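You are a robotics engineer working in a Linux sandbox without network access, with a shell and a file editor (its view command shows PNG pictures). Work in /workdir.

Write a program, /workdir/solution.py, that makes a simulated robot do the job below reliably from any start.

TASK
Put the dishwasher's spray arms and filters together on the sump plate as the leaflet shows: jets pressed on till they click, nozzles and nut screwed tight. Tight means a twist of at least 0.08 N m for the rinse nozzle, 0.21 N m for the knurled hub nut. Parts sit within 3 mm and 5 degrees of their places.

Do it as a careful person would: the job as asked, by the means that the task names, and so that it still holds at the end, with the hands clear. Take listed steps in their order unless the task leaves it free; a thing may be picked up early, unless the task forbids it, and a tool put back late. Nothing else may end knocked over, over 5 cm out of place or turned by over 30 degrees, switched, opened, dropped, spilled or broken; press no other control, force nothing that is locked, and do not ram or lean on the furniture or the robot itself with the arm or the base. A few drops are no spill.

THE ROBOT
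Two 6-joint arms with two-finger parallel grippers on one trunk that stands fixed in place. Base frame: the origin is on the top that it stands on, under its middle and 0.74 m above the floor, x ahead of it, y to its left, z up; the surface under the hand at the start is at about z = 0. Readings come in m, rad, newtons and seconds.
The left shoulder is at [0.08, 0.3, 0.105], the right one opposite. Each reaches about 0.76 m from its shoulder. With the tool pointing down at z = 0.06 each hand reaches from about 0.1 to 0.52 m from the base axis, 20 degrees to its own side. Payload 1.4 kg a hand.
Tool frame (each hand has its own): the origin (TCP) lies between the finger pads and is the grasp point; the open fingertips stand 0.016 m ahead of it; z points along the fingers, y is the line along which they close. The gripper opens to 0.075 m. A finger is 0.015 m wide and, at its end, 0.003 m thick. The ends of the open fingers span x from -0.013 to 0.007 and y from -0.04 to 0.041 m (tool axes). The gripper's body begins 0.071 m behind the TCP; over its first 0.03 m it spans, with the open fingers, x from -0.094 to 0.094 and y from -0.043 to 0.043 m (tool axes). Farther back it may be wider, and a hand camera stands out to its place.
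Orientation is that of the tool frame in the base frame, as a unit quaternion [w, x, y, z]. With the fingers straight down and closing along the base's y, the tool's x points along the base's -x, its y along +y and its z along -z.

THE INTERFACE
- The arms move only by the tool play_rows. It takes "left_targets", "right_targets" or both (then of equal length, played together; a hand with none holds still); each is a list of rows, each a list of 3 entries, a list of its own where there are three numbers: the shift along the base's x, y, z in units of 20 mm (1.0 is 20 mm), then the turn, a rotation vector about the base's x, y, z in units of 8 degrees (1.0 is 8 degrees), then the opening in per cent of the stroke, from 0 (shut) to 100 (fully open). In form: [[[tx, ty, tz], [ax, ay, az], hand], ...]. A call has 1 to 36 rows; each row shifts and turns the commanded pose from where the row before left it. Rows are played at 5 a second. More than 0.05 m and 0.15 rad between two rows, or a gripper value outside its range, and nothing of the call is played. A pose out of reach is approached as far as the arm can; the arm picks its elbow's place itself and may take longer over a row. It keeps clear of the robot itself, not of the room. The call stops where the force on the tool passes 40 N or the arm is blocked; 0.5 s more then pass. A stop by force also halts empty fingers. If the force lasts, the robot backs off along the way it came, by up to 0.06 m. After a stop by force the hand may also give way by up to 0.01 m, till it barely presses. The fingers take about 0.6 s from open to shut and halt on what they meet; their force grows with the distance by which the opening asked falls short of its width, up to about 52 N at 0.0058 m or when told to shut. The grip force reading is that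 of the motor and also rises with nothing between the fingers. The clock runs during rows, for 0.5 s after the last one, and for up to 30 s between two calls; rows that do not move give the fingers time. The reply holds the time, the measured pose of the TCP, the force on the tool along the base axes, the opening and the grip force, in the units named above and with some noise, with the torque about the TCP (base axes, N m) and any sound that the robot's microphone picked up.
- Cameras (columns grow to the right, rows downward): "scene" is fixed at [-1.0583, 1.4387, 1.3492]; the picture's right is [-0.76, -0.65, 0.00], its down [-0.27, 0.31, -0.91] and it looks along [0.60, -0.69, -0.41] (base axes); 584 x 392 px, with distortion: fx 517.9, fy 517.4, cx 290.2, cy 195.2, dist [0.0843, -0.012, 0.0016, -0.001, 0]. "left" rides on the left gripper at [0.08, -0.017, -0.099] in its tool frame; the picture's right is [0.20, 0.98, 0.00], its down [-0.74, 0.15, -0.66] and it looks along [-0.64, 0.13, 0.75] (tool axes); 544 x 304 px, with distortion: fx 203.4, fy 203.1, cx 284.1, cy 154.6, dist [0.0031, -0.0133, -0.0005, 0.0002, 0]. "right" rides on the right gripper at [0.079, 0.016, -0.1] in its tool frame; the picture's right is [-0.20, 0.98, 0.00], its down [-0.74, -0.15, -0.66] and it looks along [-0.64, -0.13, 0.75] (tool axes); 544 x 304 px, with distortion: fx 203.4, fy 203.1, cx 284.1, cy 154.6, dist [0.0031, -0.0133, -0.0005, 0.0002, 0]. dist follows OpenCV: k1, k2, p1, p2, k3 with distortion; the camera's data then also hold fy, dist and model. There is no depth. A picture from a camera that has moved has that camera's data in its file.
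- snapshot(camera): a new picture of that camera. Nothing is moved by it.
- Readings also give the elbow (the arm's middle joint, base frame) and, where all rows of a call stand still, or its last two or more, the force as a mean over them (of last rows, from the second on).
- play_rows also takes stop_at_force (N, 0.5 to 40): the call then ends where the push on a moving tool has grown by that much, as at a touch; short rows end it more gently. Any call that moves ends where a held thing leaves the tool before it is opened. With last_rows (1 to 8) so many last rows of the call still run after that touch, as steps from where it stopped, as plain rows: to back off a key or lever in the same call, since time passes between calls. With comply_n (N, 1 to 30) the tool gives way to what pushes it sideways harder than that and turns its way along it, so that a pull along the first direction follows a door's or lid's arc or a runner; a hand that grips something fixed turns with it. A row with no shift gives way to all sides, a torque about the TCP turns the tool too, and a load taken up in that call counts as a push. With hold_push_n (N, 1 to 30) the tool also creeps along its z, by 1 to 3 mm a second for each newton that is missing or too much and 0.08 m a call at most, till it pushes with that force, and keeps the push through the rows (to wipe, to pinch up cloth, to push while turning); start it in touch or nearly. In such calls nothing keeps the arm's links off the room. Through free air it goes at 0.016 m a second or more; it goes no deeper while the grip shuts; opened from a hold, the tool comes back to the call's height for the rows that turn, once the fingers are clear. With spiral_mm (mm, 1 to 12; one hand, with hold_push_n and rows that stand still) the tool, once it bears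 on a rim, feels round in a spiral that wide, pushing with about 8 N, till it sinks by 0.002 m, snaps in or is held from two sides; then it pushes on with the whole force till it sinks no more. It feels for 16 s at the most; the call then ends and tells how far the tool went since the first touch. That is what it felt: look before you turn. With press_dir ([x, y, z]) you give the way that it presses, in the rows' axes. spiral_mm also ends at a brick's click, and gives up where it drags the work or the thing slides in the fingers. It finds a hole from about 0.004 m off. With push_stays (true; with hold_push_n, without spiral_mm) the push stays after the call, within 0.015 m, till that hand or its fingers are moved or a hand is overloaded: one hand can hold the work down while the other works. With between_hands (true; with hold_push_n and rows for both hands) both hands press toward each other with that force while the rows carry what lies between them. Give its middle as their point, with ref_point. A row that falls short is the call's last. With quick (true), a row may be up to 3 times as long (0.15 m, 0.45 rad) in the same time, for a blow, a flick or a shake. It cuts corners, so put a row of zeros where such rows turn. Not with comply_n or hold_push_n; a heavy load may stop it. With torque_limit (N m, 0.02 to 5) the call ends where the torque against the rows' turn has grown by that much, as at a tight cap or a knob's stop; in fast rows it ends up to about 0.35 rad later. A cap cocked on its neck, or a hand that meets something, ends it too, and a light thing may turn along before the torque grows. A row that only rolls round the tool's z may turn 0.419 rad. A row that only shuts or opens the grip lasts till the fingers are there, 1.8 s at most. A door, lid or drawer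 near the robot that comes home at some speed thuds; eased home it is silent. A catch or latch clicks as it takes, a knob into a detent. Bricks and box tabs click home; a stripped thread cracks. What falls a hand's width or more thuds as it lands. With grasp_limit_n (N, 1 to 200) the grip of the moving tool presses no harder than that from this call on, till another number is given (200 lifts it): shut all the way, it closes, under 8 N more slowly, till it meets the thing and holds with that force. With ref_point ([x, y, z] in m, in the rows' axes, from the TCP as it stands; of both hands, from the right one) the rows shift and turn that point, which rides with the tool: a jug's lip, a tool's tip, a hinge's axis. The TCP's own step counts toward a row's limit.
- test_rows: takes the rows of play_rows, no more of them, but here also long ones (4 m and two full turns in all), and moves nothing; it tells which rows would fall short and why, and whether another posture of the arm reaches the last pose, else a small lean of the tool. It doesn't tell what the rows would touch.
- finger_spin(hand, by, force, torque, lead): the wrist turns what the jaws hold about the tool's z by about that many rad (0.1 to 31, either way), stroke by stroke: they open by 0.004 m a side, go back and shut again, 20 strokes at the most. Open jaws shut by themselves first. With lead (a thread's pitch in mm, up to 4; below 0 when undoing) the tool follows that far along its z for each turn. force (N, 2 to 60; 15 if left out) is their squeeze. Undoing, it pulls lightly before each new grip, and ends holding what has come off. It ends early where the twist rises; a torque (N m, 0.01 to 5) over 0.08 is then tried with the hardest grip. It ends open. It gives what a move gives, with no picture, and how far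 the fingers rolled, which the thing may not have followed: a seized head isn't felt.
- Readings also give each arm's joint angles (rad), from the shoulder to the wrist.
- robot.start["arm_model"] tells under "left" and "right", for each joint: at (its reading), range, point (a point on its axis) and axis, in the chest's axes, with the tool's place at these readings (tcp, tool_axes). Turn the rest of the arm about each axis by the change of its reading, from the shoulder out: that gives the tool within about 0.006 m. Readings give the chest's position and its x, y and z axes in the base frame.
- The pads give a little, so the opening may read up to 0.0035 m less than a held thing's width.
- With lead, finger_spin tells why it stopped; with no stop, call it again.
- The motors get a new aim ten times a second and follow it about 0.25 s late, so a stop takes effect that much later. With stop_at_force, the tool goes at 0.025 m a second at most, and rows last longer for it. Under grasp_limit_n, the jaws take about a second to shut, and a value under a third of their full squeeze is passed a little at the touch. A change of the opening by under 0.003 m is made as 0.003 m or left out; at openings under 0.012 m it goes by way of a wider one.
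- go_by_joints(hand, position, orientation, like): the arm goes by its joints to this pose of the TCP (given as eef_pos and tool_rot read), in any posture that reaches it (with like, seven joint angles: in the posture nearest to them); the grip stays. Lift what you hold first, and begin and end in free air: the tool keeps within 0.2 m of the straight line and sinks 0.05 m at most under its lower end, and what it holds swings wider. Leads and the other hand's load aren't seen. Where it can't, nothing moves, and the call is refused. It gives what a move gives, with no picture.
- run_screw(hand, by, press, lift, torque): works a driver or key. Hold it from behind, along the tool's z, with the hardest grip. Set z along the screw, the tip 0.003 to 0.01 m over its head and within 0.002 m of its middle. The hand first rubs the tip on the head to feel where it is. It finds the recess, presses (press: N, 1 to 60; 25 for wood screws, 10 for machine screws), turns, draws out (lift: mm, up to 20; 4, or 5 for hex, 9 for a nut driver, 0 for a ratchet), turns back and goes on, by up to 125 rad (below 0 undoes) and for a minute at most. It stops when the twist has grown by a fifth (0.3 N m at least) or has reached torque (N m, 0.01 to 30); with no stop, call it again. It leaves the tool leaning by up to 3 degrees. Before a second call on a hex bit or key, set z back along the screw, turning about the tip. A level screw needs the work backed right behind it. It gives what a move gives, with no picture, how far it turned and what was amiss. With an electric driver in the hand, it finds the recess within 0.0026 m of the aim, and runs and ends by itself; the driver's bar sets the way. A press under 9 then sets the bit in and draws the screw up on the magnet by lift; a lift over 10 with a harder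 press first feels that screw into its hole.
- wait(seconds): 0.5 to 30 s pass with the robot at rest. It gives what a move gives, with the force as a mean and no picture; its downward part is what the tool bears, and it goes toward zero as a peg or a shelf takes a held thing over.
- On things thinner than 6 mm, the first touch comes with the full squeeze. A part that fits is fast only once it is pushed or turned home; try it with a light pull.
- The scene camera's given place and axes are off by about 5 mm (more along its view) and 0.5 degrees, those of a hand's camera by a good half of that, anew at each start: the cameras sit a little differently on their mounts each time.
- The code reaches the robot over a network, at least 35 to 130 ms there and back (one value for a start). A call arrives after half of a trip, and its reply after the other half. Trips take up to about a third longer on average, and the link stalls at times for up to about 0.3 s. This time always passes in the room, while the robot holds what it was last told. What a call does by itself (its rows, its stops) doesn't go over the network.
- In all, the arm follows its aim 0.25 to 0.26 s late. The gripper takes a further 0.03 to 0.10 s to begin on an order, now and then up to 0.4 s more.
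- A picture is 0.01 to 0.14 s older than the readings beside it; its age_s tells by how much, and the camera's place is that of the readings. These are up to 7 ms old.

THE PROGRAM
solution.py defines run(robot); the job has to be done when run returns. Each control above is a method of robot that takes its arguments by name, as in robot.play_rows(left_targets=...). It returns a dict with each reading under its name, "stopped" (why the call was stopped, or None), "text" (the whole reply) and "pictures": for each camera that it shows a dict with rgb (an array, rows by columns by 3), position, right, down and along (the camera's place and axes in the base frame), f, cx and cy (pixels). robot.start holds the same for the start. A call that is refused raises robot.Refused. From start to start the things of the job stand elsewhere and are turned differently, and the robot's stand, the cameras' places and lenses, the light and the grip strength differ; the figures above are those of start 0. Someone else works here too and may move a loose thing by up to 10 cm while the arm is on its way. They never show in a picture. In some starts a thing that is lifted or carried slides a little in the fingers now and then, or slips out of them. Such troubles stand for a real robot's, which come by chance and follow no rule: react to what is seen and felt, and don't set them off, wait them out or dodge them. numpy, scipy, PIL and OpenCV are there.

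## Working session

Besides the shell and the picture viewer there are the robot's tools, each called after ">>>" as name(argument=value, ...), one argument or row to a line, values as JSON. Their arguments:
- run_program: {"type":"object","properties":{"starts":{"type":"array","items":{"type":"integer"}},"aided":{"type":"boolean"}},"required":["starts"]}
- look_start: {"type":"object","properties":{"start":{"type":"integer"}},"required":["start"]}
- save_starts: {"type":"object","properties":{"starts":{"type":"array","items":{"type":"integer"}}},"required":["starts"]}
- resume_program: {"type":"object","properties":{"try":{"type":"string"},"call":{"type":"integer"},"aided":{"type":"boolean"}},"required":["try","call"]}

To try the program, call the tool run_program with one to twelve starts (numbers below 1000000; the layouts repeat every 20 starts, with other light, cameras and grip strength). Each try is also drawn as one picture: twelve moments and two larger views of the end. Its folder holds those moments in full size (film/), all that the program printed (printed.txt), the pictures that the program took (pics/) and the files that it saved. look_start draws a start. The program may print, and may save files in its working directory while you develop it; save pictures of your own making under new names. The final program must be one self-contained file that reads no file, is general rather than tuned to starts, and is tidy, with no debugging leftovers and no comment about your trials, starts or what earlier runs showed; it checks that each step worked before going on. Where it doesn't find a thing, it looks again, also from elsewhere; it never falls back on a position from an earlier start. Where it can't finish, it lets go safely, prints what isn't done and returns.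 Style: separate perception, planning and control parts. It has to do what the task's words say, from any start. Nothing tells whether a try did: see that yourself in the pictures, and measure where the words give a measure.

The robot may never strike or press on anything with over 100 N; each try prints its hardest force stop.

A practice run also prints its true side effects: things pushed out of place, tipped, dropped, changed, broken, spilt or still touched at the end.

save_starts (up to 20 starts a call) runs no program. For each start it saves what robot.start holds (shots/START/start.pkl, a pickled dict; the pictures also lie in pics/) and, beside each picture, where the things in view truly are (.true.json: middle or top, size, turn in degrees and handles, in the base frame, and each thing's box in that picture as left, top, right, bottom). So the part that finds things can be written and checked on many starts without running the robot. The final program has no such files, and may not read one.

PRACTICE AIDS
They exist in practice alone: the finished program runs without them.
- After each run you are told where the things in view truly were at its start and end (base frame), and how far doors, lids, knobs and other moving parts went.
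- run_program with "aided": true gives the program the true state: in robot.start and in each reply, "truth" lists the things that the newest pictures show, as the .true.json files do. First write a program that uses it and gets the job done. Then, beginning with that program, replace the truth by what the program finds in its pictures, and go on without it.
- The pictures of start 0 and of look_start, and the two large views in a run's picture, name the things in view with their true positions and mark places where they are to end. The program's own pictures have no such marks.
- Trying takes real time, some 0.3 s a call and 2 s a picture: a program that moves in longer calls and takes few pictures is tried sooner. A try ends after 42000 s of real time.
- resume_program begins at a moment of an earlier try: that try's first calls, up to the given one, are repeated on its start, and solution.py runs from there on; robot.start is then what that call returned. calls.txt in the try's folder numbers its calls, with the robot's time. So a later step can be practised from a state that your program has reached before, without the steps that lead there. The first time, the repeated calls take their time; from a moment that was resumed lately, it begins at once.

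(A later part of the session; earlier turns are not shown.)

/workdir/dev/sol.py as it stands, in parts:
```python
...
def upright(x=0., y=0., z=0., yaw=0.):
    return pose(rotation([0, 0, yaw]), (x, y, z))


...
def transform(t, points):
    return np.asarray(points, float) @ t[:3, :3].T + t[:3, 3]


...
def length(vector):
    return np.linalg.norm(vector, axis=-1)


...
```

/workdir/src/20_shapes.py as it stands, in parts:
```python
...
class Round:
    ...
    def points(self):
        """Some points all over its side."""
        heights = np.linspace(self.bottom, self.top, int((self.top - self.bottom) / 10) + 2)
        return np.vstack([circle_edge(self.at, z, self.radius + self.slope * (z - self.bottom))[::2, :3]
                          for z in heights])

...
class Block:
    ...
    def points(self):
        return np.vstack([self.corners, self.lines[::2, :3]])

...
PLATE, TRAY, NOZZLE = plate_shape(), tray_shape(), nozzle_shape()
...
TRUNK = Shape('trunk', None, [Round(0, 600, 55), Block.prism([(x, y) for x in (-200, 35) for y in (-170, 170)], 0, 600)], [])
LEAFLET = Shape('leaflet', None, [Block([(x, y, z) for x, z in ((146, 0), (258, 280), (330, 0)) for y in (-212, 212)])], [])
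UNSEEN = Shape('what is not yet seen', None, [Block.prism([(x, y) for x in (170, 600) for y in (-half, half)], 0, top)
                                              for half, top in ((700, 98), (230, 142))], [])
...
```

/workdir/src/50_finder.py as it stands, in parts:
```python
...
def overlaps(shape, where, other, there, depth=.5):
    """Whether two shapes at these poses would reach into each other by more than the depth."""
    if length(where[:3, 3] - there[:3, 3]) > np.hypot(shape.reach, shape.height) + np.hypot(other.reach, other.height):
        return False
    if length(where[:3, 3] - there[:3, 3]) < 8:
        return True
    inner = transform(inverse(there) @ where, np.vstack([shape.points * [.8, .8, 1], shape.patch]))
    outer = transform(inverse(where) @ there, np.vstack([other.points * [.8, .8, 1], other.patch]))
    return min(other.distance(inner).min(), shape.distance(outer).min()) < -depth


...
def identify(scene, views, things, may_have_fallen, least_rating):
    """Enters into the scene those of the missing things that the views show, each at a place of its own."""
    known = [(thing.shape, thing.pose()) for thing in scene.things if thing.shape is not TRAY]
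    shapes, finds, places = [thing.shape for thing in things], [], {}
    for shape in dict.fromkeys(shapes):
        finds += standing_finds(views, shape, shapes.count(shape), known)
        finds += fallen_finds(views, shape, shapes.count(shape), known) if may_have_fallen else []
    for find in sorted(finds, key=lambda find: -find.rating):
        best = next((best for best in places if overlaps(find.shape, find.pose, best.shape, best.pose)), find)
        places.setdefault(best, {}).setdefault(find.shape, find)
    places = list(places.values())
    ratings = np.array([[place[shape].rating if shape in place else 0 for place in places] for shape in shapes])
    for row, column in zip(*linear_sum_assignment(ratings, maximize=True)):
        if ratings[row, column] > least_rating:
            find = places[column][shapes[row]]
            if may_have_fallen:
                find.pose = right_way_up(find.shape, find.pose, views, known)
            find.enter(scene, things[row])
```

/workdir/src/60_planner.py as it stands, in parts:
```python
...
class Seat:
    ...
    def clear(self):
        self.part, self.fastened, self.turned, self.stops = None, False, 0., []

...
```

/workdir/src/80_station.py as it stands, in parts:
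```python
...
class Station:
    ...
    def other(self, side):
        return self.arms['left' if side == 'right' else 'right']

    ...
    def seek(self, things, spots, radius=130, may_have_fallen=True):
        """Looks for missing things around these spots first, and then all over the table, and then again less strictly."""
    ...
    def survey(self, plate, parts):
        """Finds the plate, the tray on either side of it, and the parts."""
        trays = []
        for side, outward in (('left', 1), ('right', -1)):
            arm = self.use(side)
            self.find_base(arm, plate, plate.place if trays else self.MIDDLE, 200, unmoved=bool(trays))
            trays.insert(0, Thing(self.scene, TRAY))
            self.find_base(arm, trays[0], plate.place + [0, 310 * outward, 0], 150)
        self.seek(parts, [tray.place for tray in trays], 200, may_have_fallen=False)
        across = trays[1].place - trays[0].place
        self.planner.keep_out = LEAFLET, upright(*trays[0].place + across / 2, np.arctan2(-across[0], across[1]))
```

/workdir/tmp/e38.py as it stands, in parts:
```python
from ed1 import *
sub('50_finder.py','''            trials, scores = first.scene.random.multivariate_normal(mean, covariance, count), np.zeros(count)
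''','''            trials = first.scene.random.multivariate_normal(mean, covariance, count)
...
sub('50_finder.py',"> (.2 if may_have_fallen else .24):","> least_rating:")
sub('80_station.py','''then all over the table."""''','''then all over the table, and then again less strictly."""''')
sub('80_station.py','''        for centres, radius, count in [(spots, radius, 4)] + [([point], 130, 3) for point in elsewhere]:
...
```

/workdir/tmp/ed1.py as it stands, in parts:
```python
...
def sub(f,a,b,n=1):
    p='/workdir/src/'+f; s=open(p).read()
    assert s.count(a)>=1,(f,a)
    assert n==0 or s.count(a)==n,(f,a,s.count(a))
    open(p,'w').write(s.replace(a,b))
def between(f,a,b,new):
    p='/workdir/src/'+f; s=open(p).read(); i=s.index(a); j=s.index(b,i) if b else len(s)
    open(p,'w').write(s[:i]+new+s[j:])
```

```bash
cd /workdir && cat src/60_planner.py
```

```text
# ======================================================================== planning

PAD = np.array([1., 0., 8.])    # where the pads hold a part, in the tool frame


def tool_pose(point, heading, lean):
    """The tool with its pads at the point, closing level, and leaning toward the heading. Takes arrays too."""
    heading, lean = np.broadcast_arrays(heading, lean)
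    turn = Rotation.from_euler('ZY', np.stack([heading, np.pi - lean], -1).reshape(-1, 2)).as_matrix()
    result = np.zeros((*heading.shape, 4, 4))
    result[..., :3, :3], result[..., 3, 3] = turn.reshape(*heading.shape, 3, 3), 1
    result[..., :3, 3] = point - result[..., :3, :3] @ PAD
    return result


def heading_of(tool):
    return np.arctan2(-tool[..., 0, 1], tool[..., 1, 1])


def lean_of(tool):
    return np.arctan2(-tool[..., 2, 0], -tool[..., 2, 2])


def shifted(poses, shift):
    result = np.array(poses)
    result[..., :3, 3] += shift
    return result


def upturned(part):
    return part.shape in SPRAY_ARMS and tilt_of(part.pose()) > 120 * DEG


class Grip:
    """How a kind of part is held: its width, how high the fingertips end, and how its flats repeat."""

    def __init__(self, width, tips, period=0.):
        self.width, self.tips, self.period, self.opening = width, tips, period, width + 13

    def tools(self, where, heading, lean):
        height = self.tips + (FINGERTIP - PAD[2]) * np.cos(lean) + (7 - PAD[0]) * np.abs(np.sin(lean))
        return where @ tool_pose(np.multiply.outer(height, UP), heading - yaw_of(where), lean)

    def headings(self, where):
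        return yaw_of(where) + np.arange(0, 2 * np.pi - 1e-6, self.period or 15 * DEG)

    def depth(self, shape):
        """How far the fingers reach down beside the part."""
        return shape.height - self.tips


class BodyGrip(Grip):
    """A grip across a part however it lies, a little above a point in it."""

    def __init__(self, part, point, heading, rise):
        points = transform(inverse(tool_pose(transform(part.pose(), point), heading, 0)) @ part.pose(), part.shape.points)
        super().__init__(np.ptp(points[np.abs(points[:, 0]) < 12, 1]), None)
        self.point, self.rise = point, rise

    def tools(self, where, heading, lean):
        return tool_pose(transform(where, self.point) + self.rise * UP, heading, lean)

    def depth(self, shape):
        return min(self.width / 2 + 8, 25)


GRIPS = {CUP: Grip(15.2, 31), PIPE: Grip(23.2, 74), BUSH: Grip(31.8, 3), WASH_ARM: Grip(39.6, 3, np.pi),
         JET: Grip(15.8, 4.5), SLEEVE: Grip(25.2, 9), RINSE_ARM: Grip(29, 2.5, np.pi),
         NOZZLE: Grip(16.9, 4, np.pi / 3), COLLAR: Grip(27.6, 1.5), NUT: Grip(31, 4)}


class Thread:
    """How a part is screwed on. The twists are in newton metres beyond the joints' friction."""

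    START = 40 * DEG    # the turn with which it takes hold

    def __init__(self, turns, push, snug, tight, step):
        self.turn, self.push, self.snug, self.tight, self.step = turns * 2 * np.pi, push, snug, tight, step


THREADS = {NOZZLE: Thread(3, push=1, snug=.12, tight=.18, step=2 * DEG),
           NUT: Thread(6, push=3, snug=.18, tight=.34, step=1.5 * DEG)}


class Seat:
    """Where a part belongs: a pose on another thing.

    On its way down the part can catch at the heights of the `ledges`, and it stays at `rest` until it is fastened.
    The hand takes it down to `low`. A seat on a spray arm has that arm's own seat as its `carrier`.
    """

    def __init__(self, shape, on, local, ledges, rest=0., low=-3., carrier=None):
        self.shape, self.on, self.local, self.carrier = shape, on, local, carrier
        self.ledges, self.entry, self.rest, self.low = ledges, ledges[0], rest, low
        self.clear()

    def clear(self):
        self.part, self.fastened, self.turned, self.stops = None, False, 0., []

    def pose(self):
        return self.on.pose() @ self.local

    @property
    def misalignment(self):
        """How far the spray arm on this seat has to turn to point the right way."""
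        return wrap(yaw_of(self.local) - yaw_of(self.part.local), np.pi)


class Plan:
    """Which hand takes a part with which grip, how it leans, and its headings when taking and when fitting it.

    To screw, the hand turns from `swing` on one side of the fitting heading to as far on the other.
    """

    def __init__(self, cost, part, side, lean, taking, fitting=None, swing=0., grip=None):
        self.cost, self.part, self.side, self.grip = cost, part, side, grip or GRIPS[part.shape]
        self.lean, self.taking, self.fitting, self.swing = lean, taking, fitting, swing

    def resembles(self, other):
        return self.side == other.side and self.swing == other.swing and abs(self.lean - other.lean) < 8 * DEG


class Planner:
    LEANS = np.arange(0, 51, 5) * DEG
    STEP = 10 * DEG
    ROOM = 18.  # kept from everything on the way
    BENCH = (130, -190, 0), (200, 190, 0)           # the free table between the robot and the plate
    SIGHTLINE = rotation([0, -25 * DEG, 0]) @ UP    # in the tool frame; the camera sees past the fingers this way

    def __init__(self, scene):
        self.scene, self.keep_out = scene, (UNSEEN, np.eye(4))

    def _obstacles(self, ignoring):
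        return ([self.keep_out, (TRUNK, np.eye(4))]
                + [(SHOULDER, upright(*hand.kinematics.base[:2])) for hand in self.scene.hands.values()]
                + [(thing.shape, thing.pose()) for thing in self.scene.things if thing not in ignoring])

    def clearance(self, hand, tools, gap, ignoring=(), loaded=False):
        """How near the hand, and what it holds if loaded, comes to anything at each of these poses."""
        load = [thing for thing in self.scene.things if thing.rides_on(hand.tool)]
        bodies = [(hand_shapes(hand.side, gap)[1], tools)] + [(thing.shape, tools @ thing.local) for thing in load if loaded]
        obstacles = self._obstacles([*ignoring, *load])
        obstacles += [(hand_shapes(other.side, other.gap)[1], other.tool.pose())
                      for other in self.scene.hands.values() if other is not hand and loaded]
        result = np.full(len(tools), 60.)
        for body, poses in bodies:
            points = body.points @ np.swapaxes(poses[:, :3, :3], 1, 2) + poses[:, None, :3, 3]
            result = np.minimum(result, points[..., 2].min(1))
            low, high = points.min(1), points.max(1)
            for obstacle, where in obstacles:
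                others = transform(where, obstacle.points)
                near = np.all((others.min(0) < high + 25) & (others.max(0) > low - 25), axis=1)
                if near.any():
                    inward = obstacle.distance(transform(inverse(where), points[near])).min(1)
                    outward = body.distance((others - poses[near, None, :3, 3]) @ poses[near, :3, :3]).min(1)
                    result[near] = np.min([result[near], inward, outward], axis=0)
        return result

    def _costs(self, hand, tools, rises, gap, ignoring=(), least_room=.5):
        """What speaks against each tool pose, which must also be reached when risen by each of the rises."""
        postures, margins = hand.posture_for(np.array([shifted(tools, rise * UP) for rise in rises]))
        margins, costs = margins.min(0), np.full(len(tools), np.inf)
        reach = length(tools[:, :2, 3] - hand.kinematics.base[:2])
        able = margins > 3 * DEG
        if able.any():
            room = self.clearance(hand, shifted(tools[able], rises[0] * UP), gap, ignoring)
            costs[able] = (np.where(room > least_room, 3 / room.clip(.5, 10), np.inf) + 15 * DEG / margins[able].clip(0, .35)
                           + .5 * postures[0, able, 5] ** 2 + (reach[able] / 400) ** 2)
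        return costs + (lean_of(tools) / (28 * DEG)) ** 2

    def _best_headings(self, hand, part, where, rises, swing=0.):
        """For each lean, the cost of holding the part at this pose with the best heading, and that heading."""
        grip, steps = GRIPS[part.shape], round(swing / self.STEP)
        headings = np.arange(0, 2 * np.pi - 1e-6, self.STEP) if swing else grip.headings(where)
        heading, lean = (each.ravel() for each in np.meshgrid(headings, self.LEANS))
        costs = self._costs(hand, grip.tools(where, heading, lean), rises, grip.opening, [part], 3. if swing else .5)
        costs = np.mean([np.roll(costs.reshape(len(self.LEANS), -1), k, 1) for k in range(-steps, steps + 1)], axis=0)
        return costs.min(1), headings[costs.argmin(1)]

    def _plans(self, part, side, costs, takings, fittings, swing=0.):
        return [Plan(cost, part, side, *rest, swing) for cost, *rest in zip(costs, self.LEANS, takings, fittings)
                if np.isfinite(cost)]

    def bringings(self, parts, seat):
        """The ways to bring one of these parts, if it stands nearly upright, to the seat."""
        swing, plans = Thread.START / 2 * (seat.shape in THREADS), []
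        for side, hand in self.scene.hands.items():
            fitting_costs, fittings = self._best_headings(hand, parts[0], seat.pose(),
                                                          (max(seat.low, 0), seat.entry + 12), swing)
            for part in (part for part in parts if tilt_of(part.pose()) < 25 * DEG):
                costs, takings = self._best_headings(hand, part, part.pose(), (1.5, 30))
                plans += self._plans(part, side, costs + fitting_costs, takings, fittings, swing)
        return plans

    def fastenings(self, seat):
        """The ways to press or screw the part on this seat. Every stroke begins with the fingers on two flats."""
        swings, plans = {60 * DEG: 0, 30 * DEG: 3} if seat.shape in THREADS else {0: 0}, []
        for (side, hand), (swing, extra) in product(self.scene.hands.items(), swings.items()):
            costs, fittings = self._best_headings(hand, seat.part, seat.pose(), (seat.low, 25), swing)
            takings = fittings + swing - (fittings + swing - yaw_of(seat.part.pose())) % (GRIPS[seat.shape].period or 1e-9)
            plans += self._plans(seat.part, side, costs + extra, takings, fittings, swing)
        return plans

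    def pickups(self, part):
        """The ways to pick up a part that has fallen over or lies awkwardly, leaning toward its foot."""
        shape, where, plans = part.shape, part.pose(), []
        long, leans = shape in SPRAY_ARMS, np.arange(-50, 51, 10) * DEG
        axis = where[:3, 0 if long else 2]
        headings = np.arctan2(axis[1], axis[0]) + np.arange(0, 360, 30 if axis[2] > .9 else 180) * DEG
        points = [(share * shape.reach, 0, max(.4 * shape.height, shape.height - 30))
                  for share in ((0,) if not long else (.6, -.6, .8, -.8) if upturned(part) else (0, .3, -.3, .7, -.7))]
        for (side, hand), point, heading, rise in product(self.scene.hands.items(), points, headings, (0, 3)):
            grip = BodyGrip(part, point, heading, rise)
            tools = grip.tools(where, heading, leans)
            slants = np.arccos(np.clip(-tools[:, :3, 2] @ where[:3, 2], -1, 1)) * (not upturned(part))
            costs = (self._costs(hand, tools, (1.5, 30), grip.opening, [part])
                     + (slants / (30 * DEG)) ** 2 + abs(point[0]) / 40 + rise / 4)
            plans += [Plan(cost, part, side, lean, heading, grip=grip) for cost, lean in zip(costs, leans) if np.isfinite(cost)]
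        return plans

    def set_downs(self, hand, part, opening, count=1500):
        """Tool poses, the best first, that set the held part on a free spot of the table, as upright as may be."""
        random, shape, up = self.scene.random, part.shape, part.pose()[:3, 2]
        righting = np.cross(up, UP) / max(length(up[:2]), 1e-9) * tilt_of(part.pose())
        turns = (Rotation.from_rotvec(random.uniform(0, 2 * np.pi, (count, 1)) * UP)
                 * Rotation.from_rotvec(random.uniform(.4, 1.4, (count, 1)).clip(None, 1) * righting))
        tools = np.tile(np.eye(4), (count, 1, 1))
        tools[:, :3, :3] = turns.as_matrix() @ hand.tool.pose()[:3, :3]
        tools[:, :3, 3] = random.uniform(*self.BENCH, (count, 3)) - tools[:, :3, :3] @ part.local[:3, 3]
        points = np.vstack([transform(part.local, shape.points), hand_shapes(hand.side, opening)[0].points])
        tools[:, 2, 3] = 2 - (tools[:, 2, :3] @ points.T).min(1)
        poses = tools @ part.local
        patches = shape.patch @ np.swapaxes(poses[:, :3, :3], 1, 2) + poses[:, None, :3, 3]
        room = np.min([other.distance(transform(inverse(there), patches)).min(1)
                       for other, there in self._obstacles([part])], axis=0)
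        tools, poses, room = (each[(room > 25) & (tools[:, 2, 2] < -.5)] for each in (tools, poses, room))
        costs = (self._costs(hand, tools, (0, 28), opening) + 120 / room.clip(25, 70)
                 + (np.arccos(poses[:, 2, 2].clip(-1, 1)) / (6 * DEG)) ** 2)
        return tools[np.argsort(costs)[:np.isfinite(costs).sum()]]

    def handovers(self, giver, taker, part, count=3000):
        """The ways, the best first, to pass a spray arm on: the giver's pose, and the taker's in the part's frame."""
        random, grip = self.scene.random, GRIPS[part.shape]
        poses = np.tile(np.eye(4), (count, 1, 1))
        poses[:, :3, :3] = Rotation.random(count, random).as_matrix()
        poses[:, :3, 3] = random.uniform((180, -80, 200), (340, 80, 340), (count, 3))
        holds = grip.tools(np.eye(4), random.integers(2, size=count) * np.pi, random.integers(5, size=count) * 5 * DEG)
        givings, backed = poses @ inverse(part.local), pose(place=-45 * UP)
        margins = np.min([hand.posture_for(np.array([tools, tools @ backed]))[1]
                          for hand, tools in ((giver, givings), (taker, poses @ holds))], axis=(0, 1))
        fingers = hand_shapes(taker.side, grip.opening)[0].points
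        for i in np.argsort(poses[:, 2, 3] / 600 - margins.clip(None, .5)):
            room = hand_shapes(giver.side, giver.gap)[1].distance(transform(part.local @ holds[i], fingers)).min()
            if margins[i] > 5 * DEG and room > 12:
                yield givings[i], holds[i]

    def nudges(self, seats, axis, angle):
        """The ways to turn a spray arm about its axis with the fingers around the part on one of these seats."""
        plans = []
        for seat, (side, hand) in ((seat, each) for seat in seats for each in self.scene.hands.items()):
            grip, riders = GRIPS[seat.shape], [thing for thing in self.scene.things if thing.rides_on(seat.on)]
            along = yaw_of(seat.pose()) + np.array([-25, 0, 25, 155, 180, 205]) * DEG
            heading, lean = (each.ravel() for each in np.meshgrid(along, self.LEANS))
            tools = grip.tools(seat.pose(), heading, lean)
            costs = (self._costs(hand, tools, (0, 30), grip.opening, [seat.part])
                     + self._costs(hand, turned(tools, axis, angle * UP), (0, 30), grip.opening, riders))
            plans += [Plan(cost, seat.part, side, *rest) for cost, *rest in zip(costs, lean, heading, heading + angle)
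                      if np.isfinite(cost)]
        return plans

    def views(self, hand, point):
        """Tool poses from which the camera looks down on the point, each from another side."""
        heading, lean, height = (each.ravel() for each in np.meshgrid(
            np.arange(24) * 15 * DEG, np.arange(0, 31, 10) * DEG, point[2] + np.array([135, 180])))
        tools = tool_pose(np.multiply.outer(height, UP), heading, lean)
        eyes, rays = (tools @ hand.camera.local)[:, :3, 3], tools[:, :3, :3] @ self.SIGHTLINE
        tools = shifted(tools, point - eyes - rays * ((point[2] - eyes[:, 2]) / rays[:, 2])[:, None])
        costs = self._costs(hand, tools, (0,), hand.gap, least_room=self.ROOM) + (height < point[2] + 150) * .3
        costs[length(tools[:, :2, 3] - hand.kinematics.base[:2]) < 140] = np.inf
        while np.isfinite(costs).any():
            best = costs.argmin()
            yield tools[best]
            costs += 3 * np.exp(-(wrap(heading - heading[best]) / (35 * DEG)) ** 2)
            costs[best] = np.inf

    def _detours(self, hand, posture):
        """The posture itself, and others above it and nearer to the shoulder."""
        tool = hand.tool_at(posture)
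        point, heading, lean = transform(tool, PAD), heading_of(tool), lean_of(tool)
        inward = np.r_[hand.kinematics.base[:2] - point[:2], 0]
        detours = [posture]
        for rise, back in ((20, 0), (45, 0), (80, 0), (120, 0), (170, 0), (40, .2), (90, .2), (150, .3)):
            tools = tool_pose(point + rise * UP + back * inward, heading, lean + np.arange(0, 41, 8) * DEG)
            postures, margins = hand.posture_for(tools, np.tile(posture, (len(tools), 1)))
            detours += list(postures[margins > DEG][:1])
        return detours

    def _ways_out(self, hand, start, least_room, count=150):
        """The start itself; then ever longer ways of small random steps, by which to get out of a tight place."""
        random, ways, origin = self.scene.random, [(0., [start])], hand.tool_at(start)[:3, 3]
        for _ in range(25):
            yield ways[-1][1]
            stems = [ways[int(len(ways) * share ** .2)][1] for share in random.random(count)]
            tips = np.array([stem[-1] for stem in stems])
            tools = hand.tool_at(tips) @ [twist(step) for step in random.standard_normal((count, 6)) * spread(9, 3)]
            postures, margins = hand.posture_for(tools, tips)
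            room = np.min([self.clearance(hand, each, hand.gap, loaded=True)
                           for each in (tools, hand.tool_at((tips + postures) / 2))], axis=0)
            merits = length(tools[:, :3, 3] - origin) / 4 + tools[:, 2, 3] / 2 + room.clip(None, 25)
            ways += [(merits[i], stems[i] + [postures[i]]) for i in np.flatnonzero((margins > DEG) & (room > least_room))]
            ways.sort(key=lambda way: way[0])

    def path(self, hand, goal):
        """Postures through which the hand, with what it holds, gets to the goal posture untouched."""
        start = hand.joints.posture
        ends = hand.tool_at(np.array([start, goal]))
        end_room = self.clearance(hand, ends, hand.gap, loaded=True)
        known = {}

        def is_free(a, b, growth):
            """Whether the room along a stretch grows by so much with the distance from the path's ends."""
            key = a.tobytes() + b.tobytes()
            if key not in known:
                tools = hand.tool_at(np.linspace(a, b, int(length(b - a) / .03) + 3))
                known[key] = (length(tools[:, None, :3, 3] - ends[:, :3, 3]),
                              self.clearance(hand, tools, hand.gap, loaded=True))
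            distances, room = known[key]
            return np.all(room >= (end_room - 1 + growth * distances).min(1).clip(None, self.ROOM))

        arrivals = self._detours(hand, goal)
        for way in self._ways_out(hand, start, min(end_room[0] - 1, 4)):
            departures = self._detours(hand, way[-1])
            routes = [(way[-1], a, b, goal) for a in departures for b in arrivals]
            routes.sort(key=lambda route: length(np.diff(route, axis=0)).sum())
            for growth, route in product((.15, .06, .02), routes):
                if all(is_free(route[i], route[i + 1], growth) for i in (2, 0, 1)):
                    return way[1:] + [b for a, b in zip(route, route[1:]) if a is not b] or [goal]
            if sum(is_free(way[-1], a, .02) for a in departures) > 6:
                break
        raise Trouble('there is no free way for the %s hand' % hand.side)
```

```bash
cd /workdir && cat src/20_shapes.py
```

```text
# ======================================================================== shapes of the parts and the hand
# An edge is sampled in rows of six numbers: a point, and the stretch of edge that it stands for.

NO_EDGES = np.zeros((0, 6))


def line_edge(start, end, spacing=2.5):
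    start, end = np.asarray(start, float), np.asarray(end, float)
    count = int(np.ceil(length(end - start) / spacing))
    share = (np.arange(count)[:, None] + .5) / count
    return np.hstack([start + (end - start) * share, np.tile((end - start) / count, (count, 1))])


def circle_edge(centre, z, radius):
    count = int(8 + 1.8 * radius)
    angle = (np.arange(count) + .5) * 2 * np.pi / count
    c, s, arc = np.cos(angle), np.sin(angle), 2 * np.pi * radius / count
    return np.c_[centre[0] + radius * c, centre[1] + radius * s, np.full(count, z), -s * arc, c * arc, 0 * c]


def polygon_edge(corners, z, spacing=4., closed=True):
    pairs = zip(corners, np.roll(corners, -1, axis=0)[:None if closed else -1])
    return np.vstack([line_edge([*a, z], [*b, z], spacing) for a, b in pairs])


def rounded_rectangle(half_x, half_y, radius):
    angles = (np.arange(4)[:, None] + np.linspace(0, 1, 4)) * np.pi / 2
    centres = np.array([[1, 1], [-1, 1], [-1, -1], [1, -1]]) * [half_x - radius, half_y - radius]
    return (centres[:, None] + radius * np.stack([np.cos(angles), np.sin(angles)], -1)).reshape(-1, 2)


class Round:
    """An upright cylinder or cone, perhaps bored through. `shows` names the edges that can be seen."""

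    def __init__(self, bottom, top, radius, top_radius=None, bore=0., at=(0, 0), shows='top foot sides bore'):
        self.bottom, self.top, self.radius, self.bore = bottom, top, radius, bore
        self.top_radius = radius if top_radius is None else top_radius
        self.slope = (self.top_radius - radius) / (top - bottom)
        self.at, self.shows_sides = np.array(at, float), 'sides' in shows
        circles = {'top': (top, self.top_radius), 'foot': (bottom, radius), 'bore': (top, bore)}
        self.rims = np.vstack([NO_EDGES] + [circle_edge(at, z, r) for name, (z, r) in circles.items()
                                            if name in shows and r])

    def points(self):
        """Some points all over its side."""
        heights = np.linspace(self.bottom, self.top, int((self.top - self.bottom) / 10) + 2)
        return np.vstack([circle_edge(self.at, z, self.radius + self.slope * (z - self.bottom))[::2, :3]
                          for z in heights])

    def edges(self, eye):
        away = eye[:2] - self.at
        cosine = (self.radius + self.slope * (eye[2] - self.bottom)) / max(length(away), 1e-6)
        if not self.shows_sides or abs(cosine) >= 1:
            return self.rims
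        angles = np.arctan2(away[1], away[0]) + np.array([1, -1]) * np.arccos(cosine)
        return np.vstack([self.rims] + [
            line_edge([*self.at + self.radius * way, self.bottom], [*self.at + self.top_radius * way, self.top])
            for way in np.c_[np.cos(angles), np.sin(angles)]])

    def _crossing(self, eye, rays, radius, slope):
        """Where the rays enter and leave an endless cone, in shares of their length."""
        away, width, growth = eye[:2] - self.at, radius + slope * (eye[2] - self.bottom), slope * rays[:, 2]
        a = rays[:, 0] ** 2 + rays[:, 1] ** 2 - growth ** 2 + 1e-9
        b = rays[:, :2] @ away - width * growth
        square = b * b - a * (away @ away - width ** 2)
        root = np.sqrt(np.maximum(square, 0))
        first, second = (-b - root) / a, (-b + root) / a
        enter = np.where((a > 0) | (growth > 0), first, -np.inf)
        leave = np.where((a > 0) | (growth <= 0), second, np.inf)
        return np.where(square > 0, enter, np.inf), leave

    def hides(self, eye, rays, skin=0.25):
        ends = (np.array([[self.bottom + skin / 5], [self.top - skin / 5]]) - eye[2]) / (rays[:, 2] + 1e-9)
        enter, leave = self._crossing(eye, rays, self.radius - skin, self.slope)
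        enter, leave = np.maximum(enter, ends.min(0)).clip(0), np.minimum(leave, ends.max(0)).clip(None, 1)
        hidden = leave > enter
        if self.bore:
            bore_enter, bore_leave = self._crossing(eye, rays, self.bore + skin, 0)
            hidden &= (bore_enter > enter) | (bore_leave < leave)
        return hidden

    def distance(self, points):
        z, out = points[..., 2], length(points[..., :2] - self.at)
        side = out - self.radius - self.slope * (z.clip(self.bottom, self.top) - self.bottom)
        if self.bore:
            side = np.maximum(side, self.bore - out)
        return np.maximum(side, np.maximum(self.bottom - z, z - self.top))


class Block:
    """The convex solid around some corners, with those of its edges that can be seen."""

    def __init__(self, corners, *edges):
        self.corners = np.array(corners, float)
        planes = np.unique(np.round(ConvexHull(self.corners).equations, 5), axis=0)
        self.normals, self.offsets = planes[:, :3], planes[:, 3]
        self.lines = np.vstack([NO_EDGES, *edges])

    @classmethod
    def prism(cls, polygon, bottom, top, *edges):
        return cls([(x, y, z) for x, y in polygon for z in (bottom, top)], *edges)

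    def points(self):
        return np.vstack([self.corners, self.lines[::2, :3]])

    def edges(self, eye):
        return self.lines

    def hides(self, eye, rays, skin=0.1):
        towards = rays @ self.normals.T + 1e-9
        share = -(self.offsets + skin + self.normals @ eye) / towards
        enter, leave = np.where(towards < 0, share, 0).max(1), np.where(towards > 0, share, 1).min(1)
        return leave.clip(None, 1) > enter.clip(0)

    def distance(self, points):
        return (points @ self.normals.T + self.offsets).max(-1)


class Shape:
    """A kind of thing. Its origin is the middle of its underside; a long thing lies along x."""

    def __init__(self, name, colour, solids, patch, period=0.):
        self.name, self.colour, self.solids = name, colour, solids
        self.patch = np.array(patch, float)     # points that show its colour
        self.period = period                    # the turn after which it looks the same; 0 if it is round
        self.points = np.vstack([solid.points() for solid in solids])
        self.reach, self.height = length(self.points[:, :2]).max(), self.points[:, 2].max()
        self.box = self.points.min(0), self.points.max(0)

    def lying(self, tilt):
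        """The pose at which it lies so tilted on a level floor, with its middle over the origin."""
        where = pose(rotation([tilt, 0, 0])) @ pose(place=-self.height / 2 * UP)
        return pose(place=-transform(where, self.points)[:, 2].min() * UP) @ where if tilt else np.eye(4)

    def edges(self, eye):
        return np.vstack([solid.edges(eye) for solid in self.solids])

    def hides(self, eye, rays, **skin):
        return np.any([solid.hides(eye, rays, **skin) for solid in self.solids], axis=0)

    def distance(self, points):
        """The distance of points from the shape; far from it, a lower bound."""
        result = length(points - points.clip(*self.box))
        near = result < 25
        result[near] = np.min([solid.distance(points[near]) for solid in self.solids], axis=0)
        return result


def ring_points(radius, z):
    return circle_edge((0, 0), z, radius)[::3, :3]


def ring_shape(name, colour, radius, bore, height):
    return Shape(name, colour, [Round(.5, height - .5, radius, bore=bore)], ring_points((radius + bore) / 2, height))


def spray_arm_shape(name, colour, hub, bore, foot, height, reach, widths, studs, stud_radius, stud_top):
    solids = [Round(foot, height, hub, bore=bore)]
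    root = np.sqrt(hub ** 2 - widths[0] ** 2)
    for side in (1, -1):
        blade = side * np.array([(root, -widths[0]), (reach, -widths[1]), (reach, widths[1]), (root, widths[0])])
        solids.append(Block.prism(blade, foot, height, *(polygon_edge(blade, z, closed=False) for z in (foot, height))))
        solids += [Round(height, stud_top, stud_radius, at=(side * x, 0), shows='top sides') for x in studs]
    patch = [(side * x, 0, height / 2) for side in (1, -1) for x in np.linspace(hub + 5, reach - 8, 8)]
    return Shape(name, colour, solids, patch, np.pi)


def plate_shape():
    outline = rounded_rectangle(84.3, 159.7, 8)
    solids = [Block.prism(outline, 0, PLATE_FLOOR, polygon_edge(outline, .4, 5), polygon_edge(outline, 10.6, 5)),
              Round(PLATE_FLOOR, 26.1, 15.8, bore=12.9, at=SOCKET),
              Round(PLATE_FLOOR, 13.1, 25.2, shows='foot sides'), Round(13.1, 23.6, 25.2, 16.8, shows='sides'),
              Round(23.6, 51.6, 16.8, shows='top sides'), Round(51.6, SPINDLE_STEP, 6.9),
              Round(SPINDLE_STEP, SPINDLE_TOP, 3.85, shows='top sides')]
    for seat in SEATS:
        solids += [Round(PLATE_FLOOR, 20, 26.3, bore=23.5, at=seat, shows='foot sides bore'),
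                   Round(0, PLATE_FLOOR + .3, 19.2, at=seat, shows='top')]
    return Shape('sump plate', 'grey', solids, rounded_rectangle(70, 145, 40) @ np.eye(2, 3) + 8 * UP, 2 * np.pi)


def tray_shape():
    outline = rounded_rectangle(145.7, 113.3, 12)
    solids = [Block.prism(outline, 0, TRAY_FLOOR - .1, polygon_edge(outline, .4, 6), polygon_edge(outline, 9.5, 6))]
    return Shape('tray', 'grey', solids, rounded_rectangle(130, 98, 60) @ np.eye(2, 3) + 4 * UP, np.pi)


def nozzle_shape():
    corners = 9.8 * np.array([(np.cos(a), np.sin(a)) for a in np.arange(6) * np.pi / 3])
    edges = [polygon_edge(corners, z, 2) for z in (.4, 11)] + [line_edge([*c, .4], [*c, 11]) for c in corners]
    solids = [Block.prism(corners, .4, 11, *edges), Round(11, 17, 8.8, 3.4, shows='top sides')]
    return Shape('rinse nozzle', 'golden', solids, ring_points(6, 8), np.pi / 3)


TRAY_FLOOR, PLATE_FLOOR, SPINDLE_STEP, SPINDLE_TOP = 4., 7., 121., 138.8
SEATS, SOCKET = ((-35.5, 72.2), (-35.5, -72.2)), (58., -132.3)
JET_STUDS, NOZZLE_STUDS = (45., 78., 111.), (58., 106.3)

PLATE, TRAY, NOZZLE = plate_shape(), tray_shape(), nozzle_shape()
BUSH = ring_shape('bearing bush', 'white', 15.8, 7.4, 12)
SLEEVE = ring_shape('spacer sleeve', 'dark', 12.6, 7.2, 24)
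COLLAR = ring_shape('top collar', 'green', 13.55, 3.9, 8)
NUT = ring_shape('knurled hub nut', 'dark', 15.25, 3.8, 16)
PIPE = Shape('overflow pipe', 'grey', [Round(.4, 92.6, 11.6, bore=8.4)], [z * UP for z in range(10, 85, 8)])
JET = Shape('wash jet', 'golden', [Round(.4, 12.7, 7.85), Round(12.7, 17, 7.85, 3.7, bore=1.5, shows='sides bore')],
            ring_points(5, 8))
CUP = Shape('filter cup', 'grey', [Round(.4, 25.8, 22.4, 21.6, bore=21, shows='top foot sides'), Round(0, 1, 21, shows=''),
                                   Round(32.3, 41, 7.7)], ring_points(16, 15))
WASH_ARM = spray_arm_shape('wash arm', 'blue', 19.8, 7.6, 1.7, 17.6, 124.4, (15.5, 10.6), JET_STUDS, 3.8, 25.3)
RINSE_ARM = spray_arm_shape('rinse arm', 'grey', 14.7, 7.9, .3, 13.7, 117.5, (6.3, 6.3), NOZZLE_STUDS, 2.3, 21.4)

FLOORS = {TRAY: TRAY_FLOOR, PLATE: PLATE_FLOOR}
SPRAY_ARMS = WASH_ARM, RINSE_ARM


def resting_tilts(shape):
    """A part that has fallen stands or lies on its side; some can also rest on a rim, their shoulders or their studs."""
    return np.array([0, 90] + {CUP: [30, 132], NOZZLE: [132], WASH_ARM: [180], RINSE_ARM: [180]}.get(shape, [])) * DEG


# Room that the hands keep out of. The leaflet's is given from the middle between the two trays.
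SHOULDER = Shape('shoulder', None, [Round(0, 160, 66)], [])
TRUNK = Shape('trunk', None, [Round(0, 600, 55), Block.prism([(x, y) for x in (-200, 35) for y in (-170, 170)], 0, 600)], [])
LEAFLET = Shape('leaflet', None, [Block([(x, y, z) for x, z in ((146, 0), (258, 280), (330, 0)) for y in (-212, 212)])], [])
UNSEEN = Shape('what is not yet seen', None, [Block.prism([(x, y) for x in (170, 600) for y in (-half, half)], 0, top)
                                              for half, top in ((700, 98), (230, 142))], [])

FINGERTIP = 14.     # how far the fingers reach beyond the tool's origin


def hand_shapes(side, gap):
    """The hand in the tool frame: as its own camera sees it, and with that camera and the wrist."""
    solids = []
    for near in (True, False):
        shoulder = (24.8, -54.8) if near else (22.7, -49.5)
        mirror = np.array([1, 1 if near == (side == 'right') else -1, 1])
        root, knee, waist, tip, tip_in, tip_back, waist_in, waist_back, root_back, *rest = mirror * (np.array([
            (7, shoulder[0], -68), (7, *shoulder), (7, 7.26, -12.7), (7, 2.52, FINGERTIP), (7, -.22, FINGERTIP),
            (-6.3, -.22, FINGERTIP), (6.1, 1, -12.7), (-29.4, 1.05, -12.7), (-77.1, 3.68, -68),
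            (-6.3, 2.3, FINGERTIP), (-29.4, 6, -12.7), (-77.1, 23, -68), (6, 2.5, -68)]) + [0, gap / 2, 0])
        seen = [line_edge(a + (b - a) * .08, a + (b - a) * share) for a, b, share in
                ((knee, waist, .92), (waist, tip, .92), (tip, tip_in, .92), (tip_in, tip_back, .92),
                 (tip_back, root_back, .56))]
        solids += [Block([waist, tip, tip_in, tip_back, waist_in, waist_back, *rest[:2]], *seen),
                   Block([root, knee, waist, waist_in, waist_back, root_back, *rest[1:]])]
    half = max(54, gap / 2 + 26)
    solids.append(Block.prism([(-94, -half), (7.5, -half), (7.5, half), (-94, half)], -130, -66))
    lens = [(x, y * (1 if side == 'right' else -1), z) for y in (-9, 41)
            for x, z in ((98, -83), (62, -113), (114, -102), (78, -132))]
    wrist = Block.prism([(75 * np.cos(a) - 44, 75 * np.sin(a)) for a in np.arange(8) * np.pi / 4], -260, -130)
    return Shape('hand', 'dark', solids, []), Shape('hand', 'dark', solids + [Block(lens), wrist], [])
```

```bash
cd /workdir/tmp && cp -r ../src src_v6 && grep -n "class Scene" -A22 ../src/40_scene.py && cat > e_a.py <<'EOF'
from ed1 import *
sub('20_shapes.py',"self.patch = np.array(patch, float)     # points that show its colour","self.patch = np.reshape(patch, (-1, 3)) # points that show its colour")
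sub('20_shapes.py',"        self.box = self.points.min(0), self.points.max(0)\n","        self.box, self.middle = (self.points.min(0), self.points.max(0)), self.height / 2 * UP\n")
sub('50_finder.py',"    if length(where[:3, 3] - there[:3, 3]) < 8:\n        return True\n","    if length(transform(where, shape.middle) - transform(there, other.middle)) < 8:\n        return True\n")
sub('50_finder.py',"for thing in scene.things if thing.shape is not TRAY]","for thing in scene.things if thing.shape is not TRAY] + scene.fixtures")
sub('60_planner.py',"self.scene, self.keep_out = scene, (UNSEEN, np.eye(4))","self.scene, self.unseen = scene, [(UNSEEN, np.eye(4))]")
sub('60_planner.py',"([self.keep_out, (TRUNK, np.eye(4))]","(self.unseen + self.scene.fixtures + [(TRUNK, np.eye(4))]")
between('80_station.py',"        self.seek(parts, [tray.place","across[1]))","""        across = trays[1].place - trays[0].place
        self.scene.fixtures.append((LEAFLET, upright(*trays[0].place + across / 2, np.arctan2(-across[0], across[1]))))
        self.seek(parts, [tray.place for tray in trays], 200, may_have_fallen=False)
        self.planner.unseen.clear()""")
EOF
cat ed1.py; grep -n "height / 2" ../src/*.py
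```

```text
170:class Scene:
171-    """A Kalman filter over the poses of all things and the errors of both arms."""
172-
173-    def __init__(self, start):
174-        self.frames, self.things, self.covariance = [], [], np.zeros((0, 0))
175-        self.random = np.random.default_rng(0)
176-        self.hands = {side: Hand(self, start, side) for side in ('left', 'right')}
177-
178-    @property
179-    def size(self):
180-        return len(self.covariance)
181-
182-    def remember(self):
183-        """The present state, for `recall` to return to."""
184-        return self.covariance.copy(), list(self.things), [(frame, dict(vars(frame))) for frame in self.frames]
185-
186-    def recall(self, memory):
187-        covariance, things, states = memory
188-        self.covariance, self.things, self.frames = covariance.copy(), list(things), [frame for frame, _ in states]
189-        for frame, state in states:
190-            vars(frame).update(state)
191-
192-    def enrol(self, frame, deviation):
import re
def sub(f,a,b,n=1):
    p='/workdir/src/'+f; s=open(p).read()
    assert s.count(a)>=1,(f,a)
    assert n==0 or s.count(a)==n,(f,a,s.count(a))
    open(p,'w').write(s.replace(a,b))
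def between(f,a,b,new):
    p='/workdir/src/'+f; s=open(p).read(); i=s.index(a); j=s.index(b,i) if b else len(s)
    open(p,'w').write(s[:i]+new+s[j:])
../src/20_shapes.py:134:        where = pose(rotation([tilt, 0, 0])) @ pose(place=-self.height / 2 * UP)
../src/20_shapes.py:166:    patch = [(side * x, 0, height / 2) for side in (1, -1) for x in np.linspace(hub + 5, reach - 8, 8)]
../src/50_finder.py:82:        places = places[self.shows(places + shape.height / 2 * UP)]
../src/50_finder.py:101:    middle = transform(where, shape.height / 2 * UP)
```

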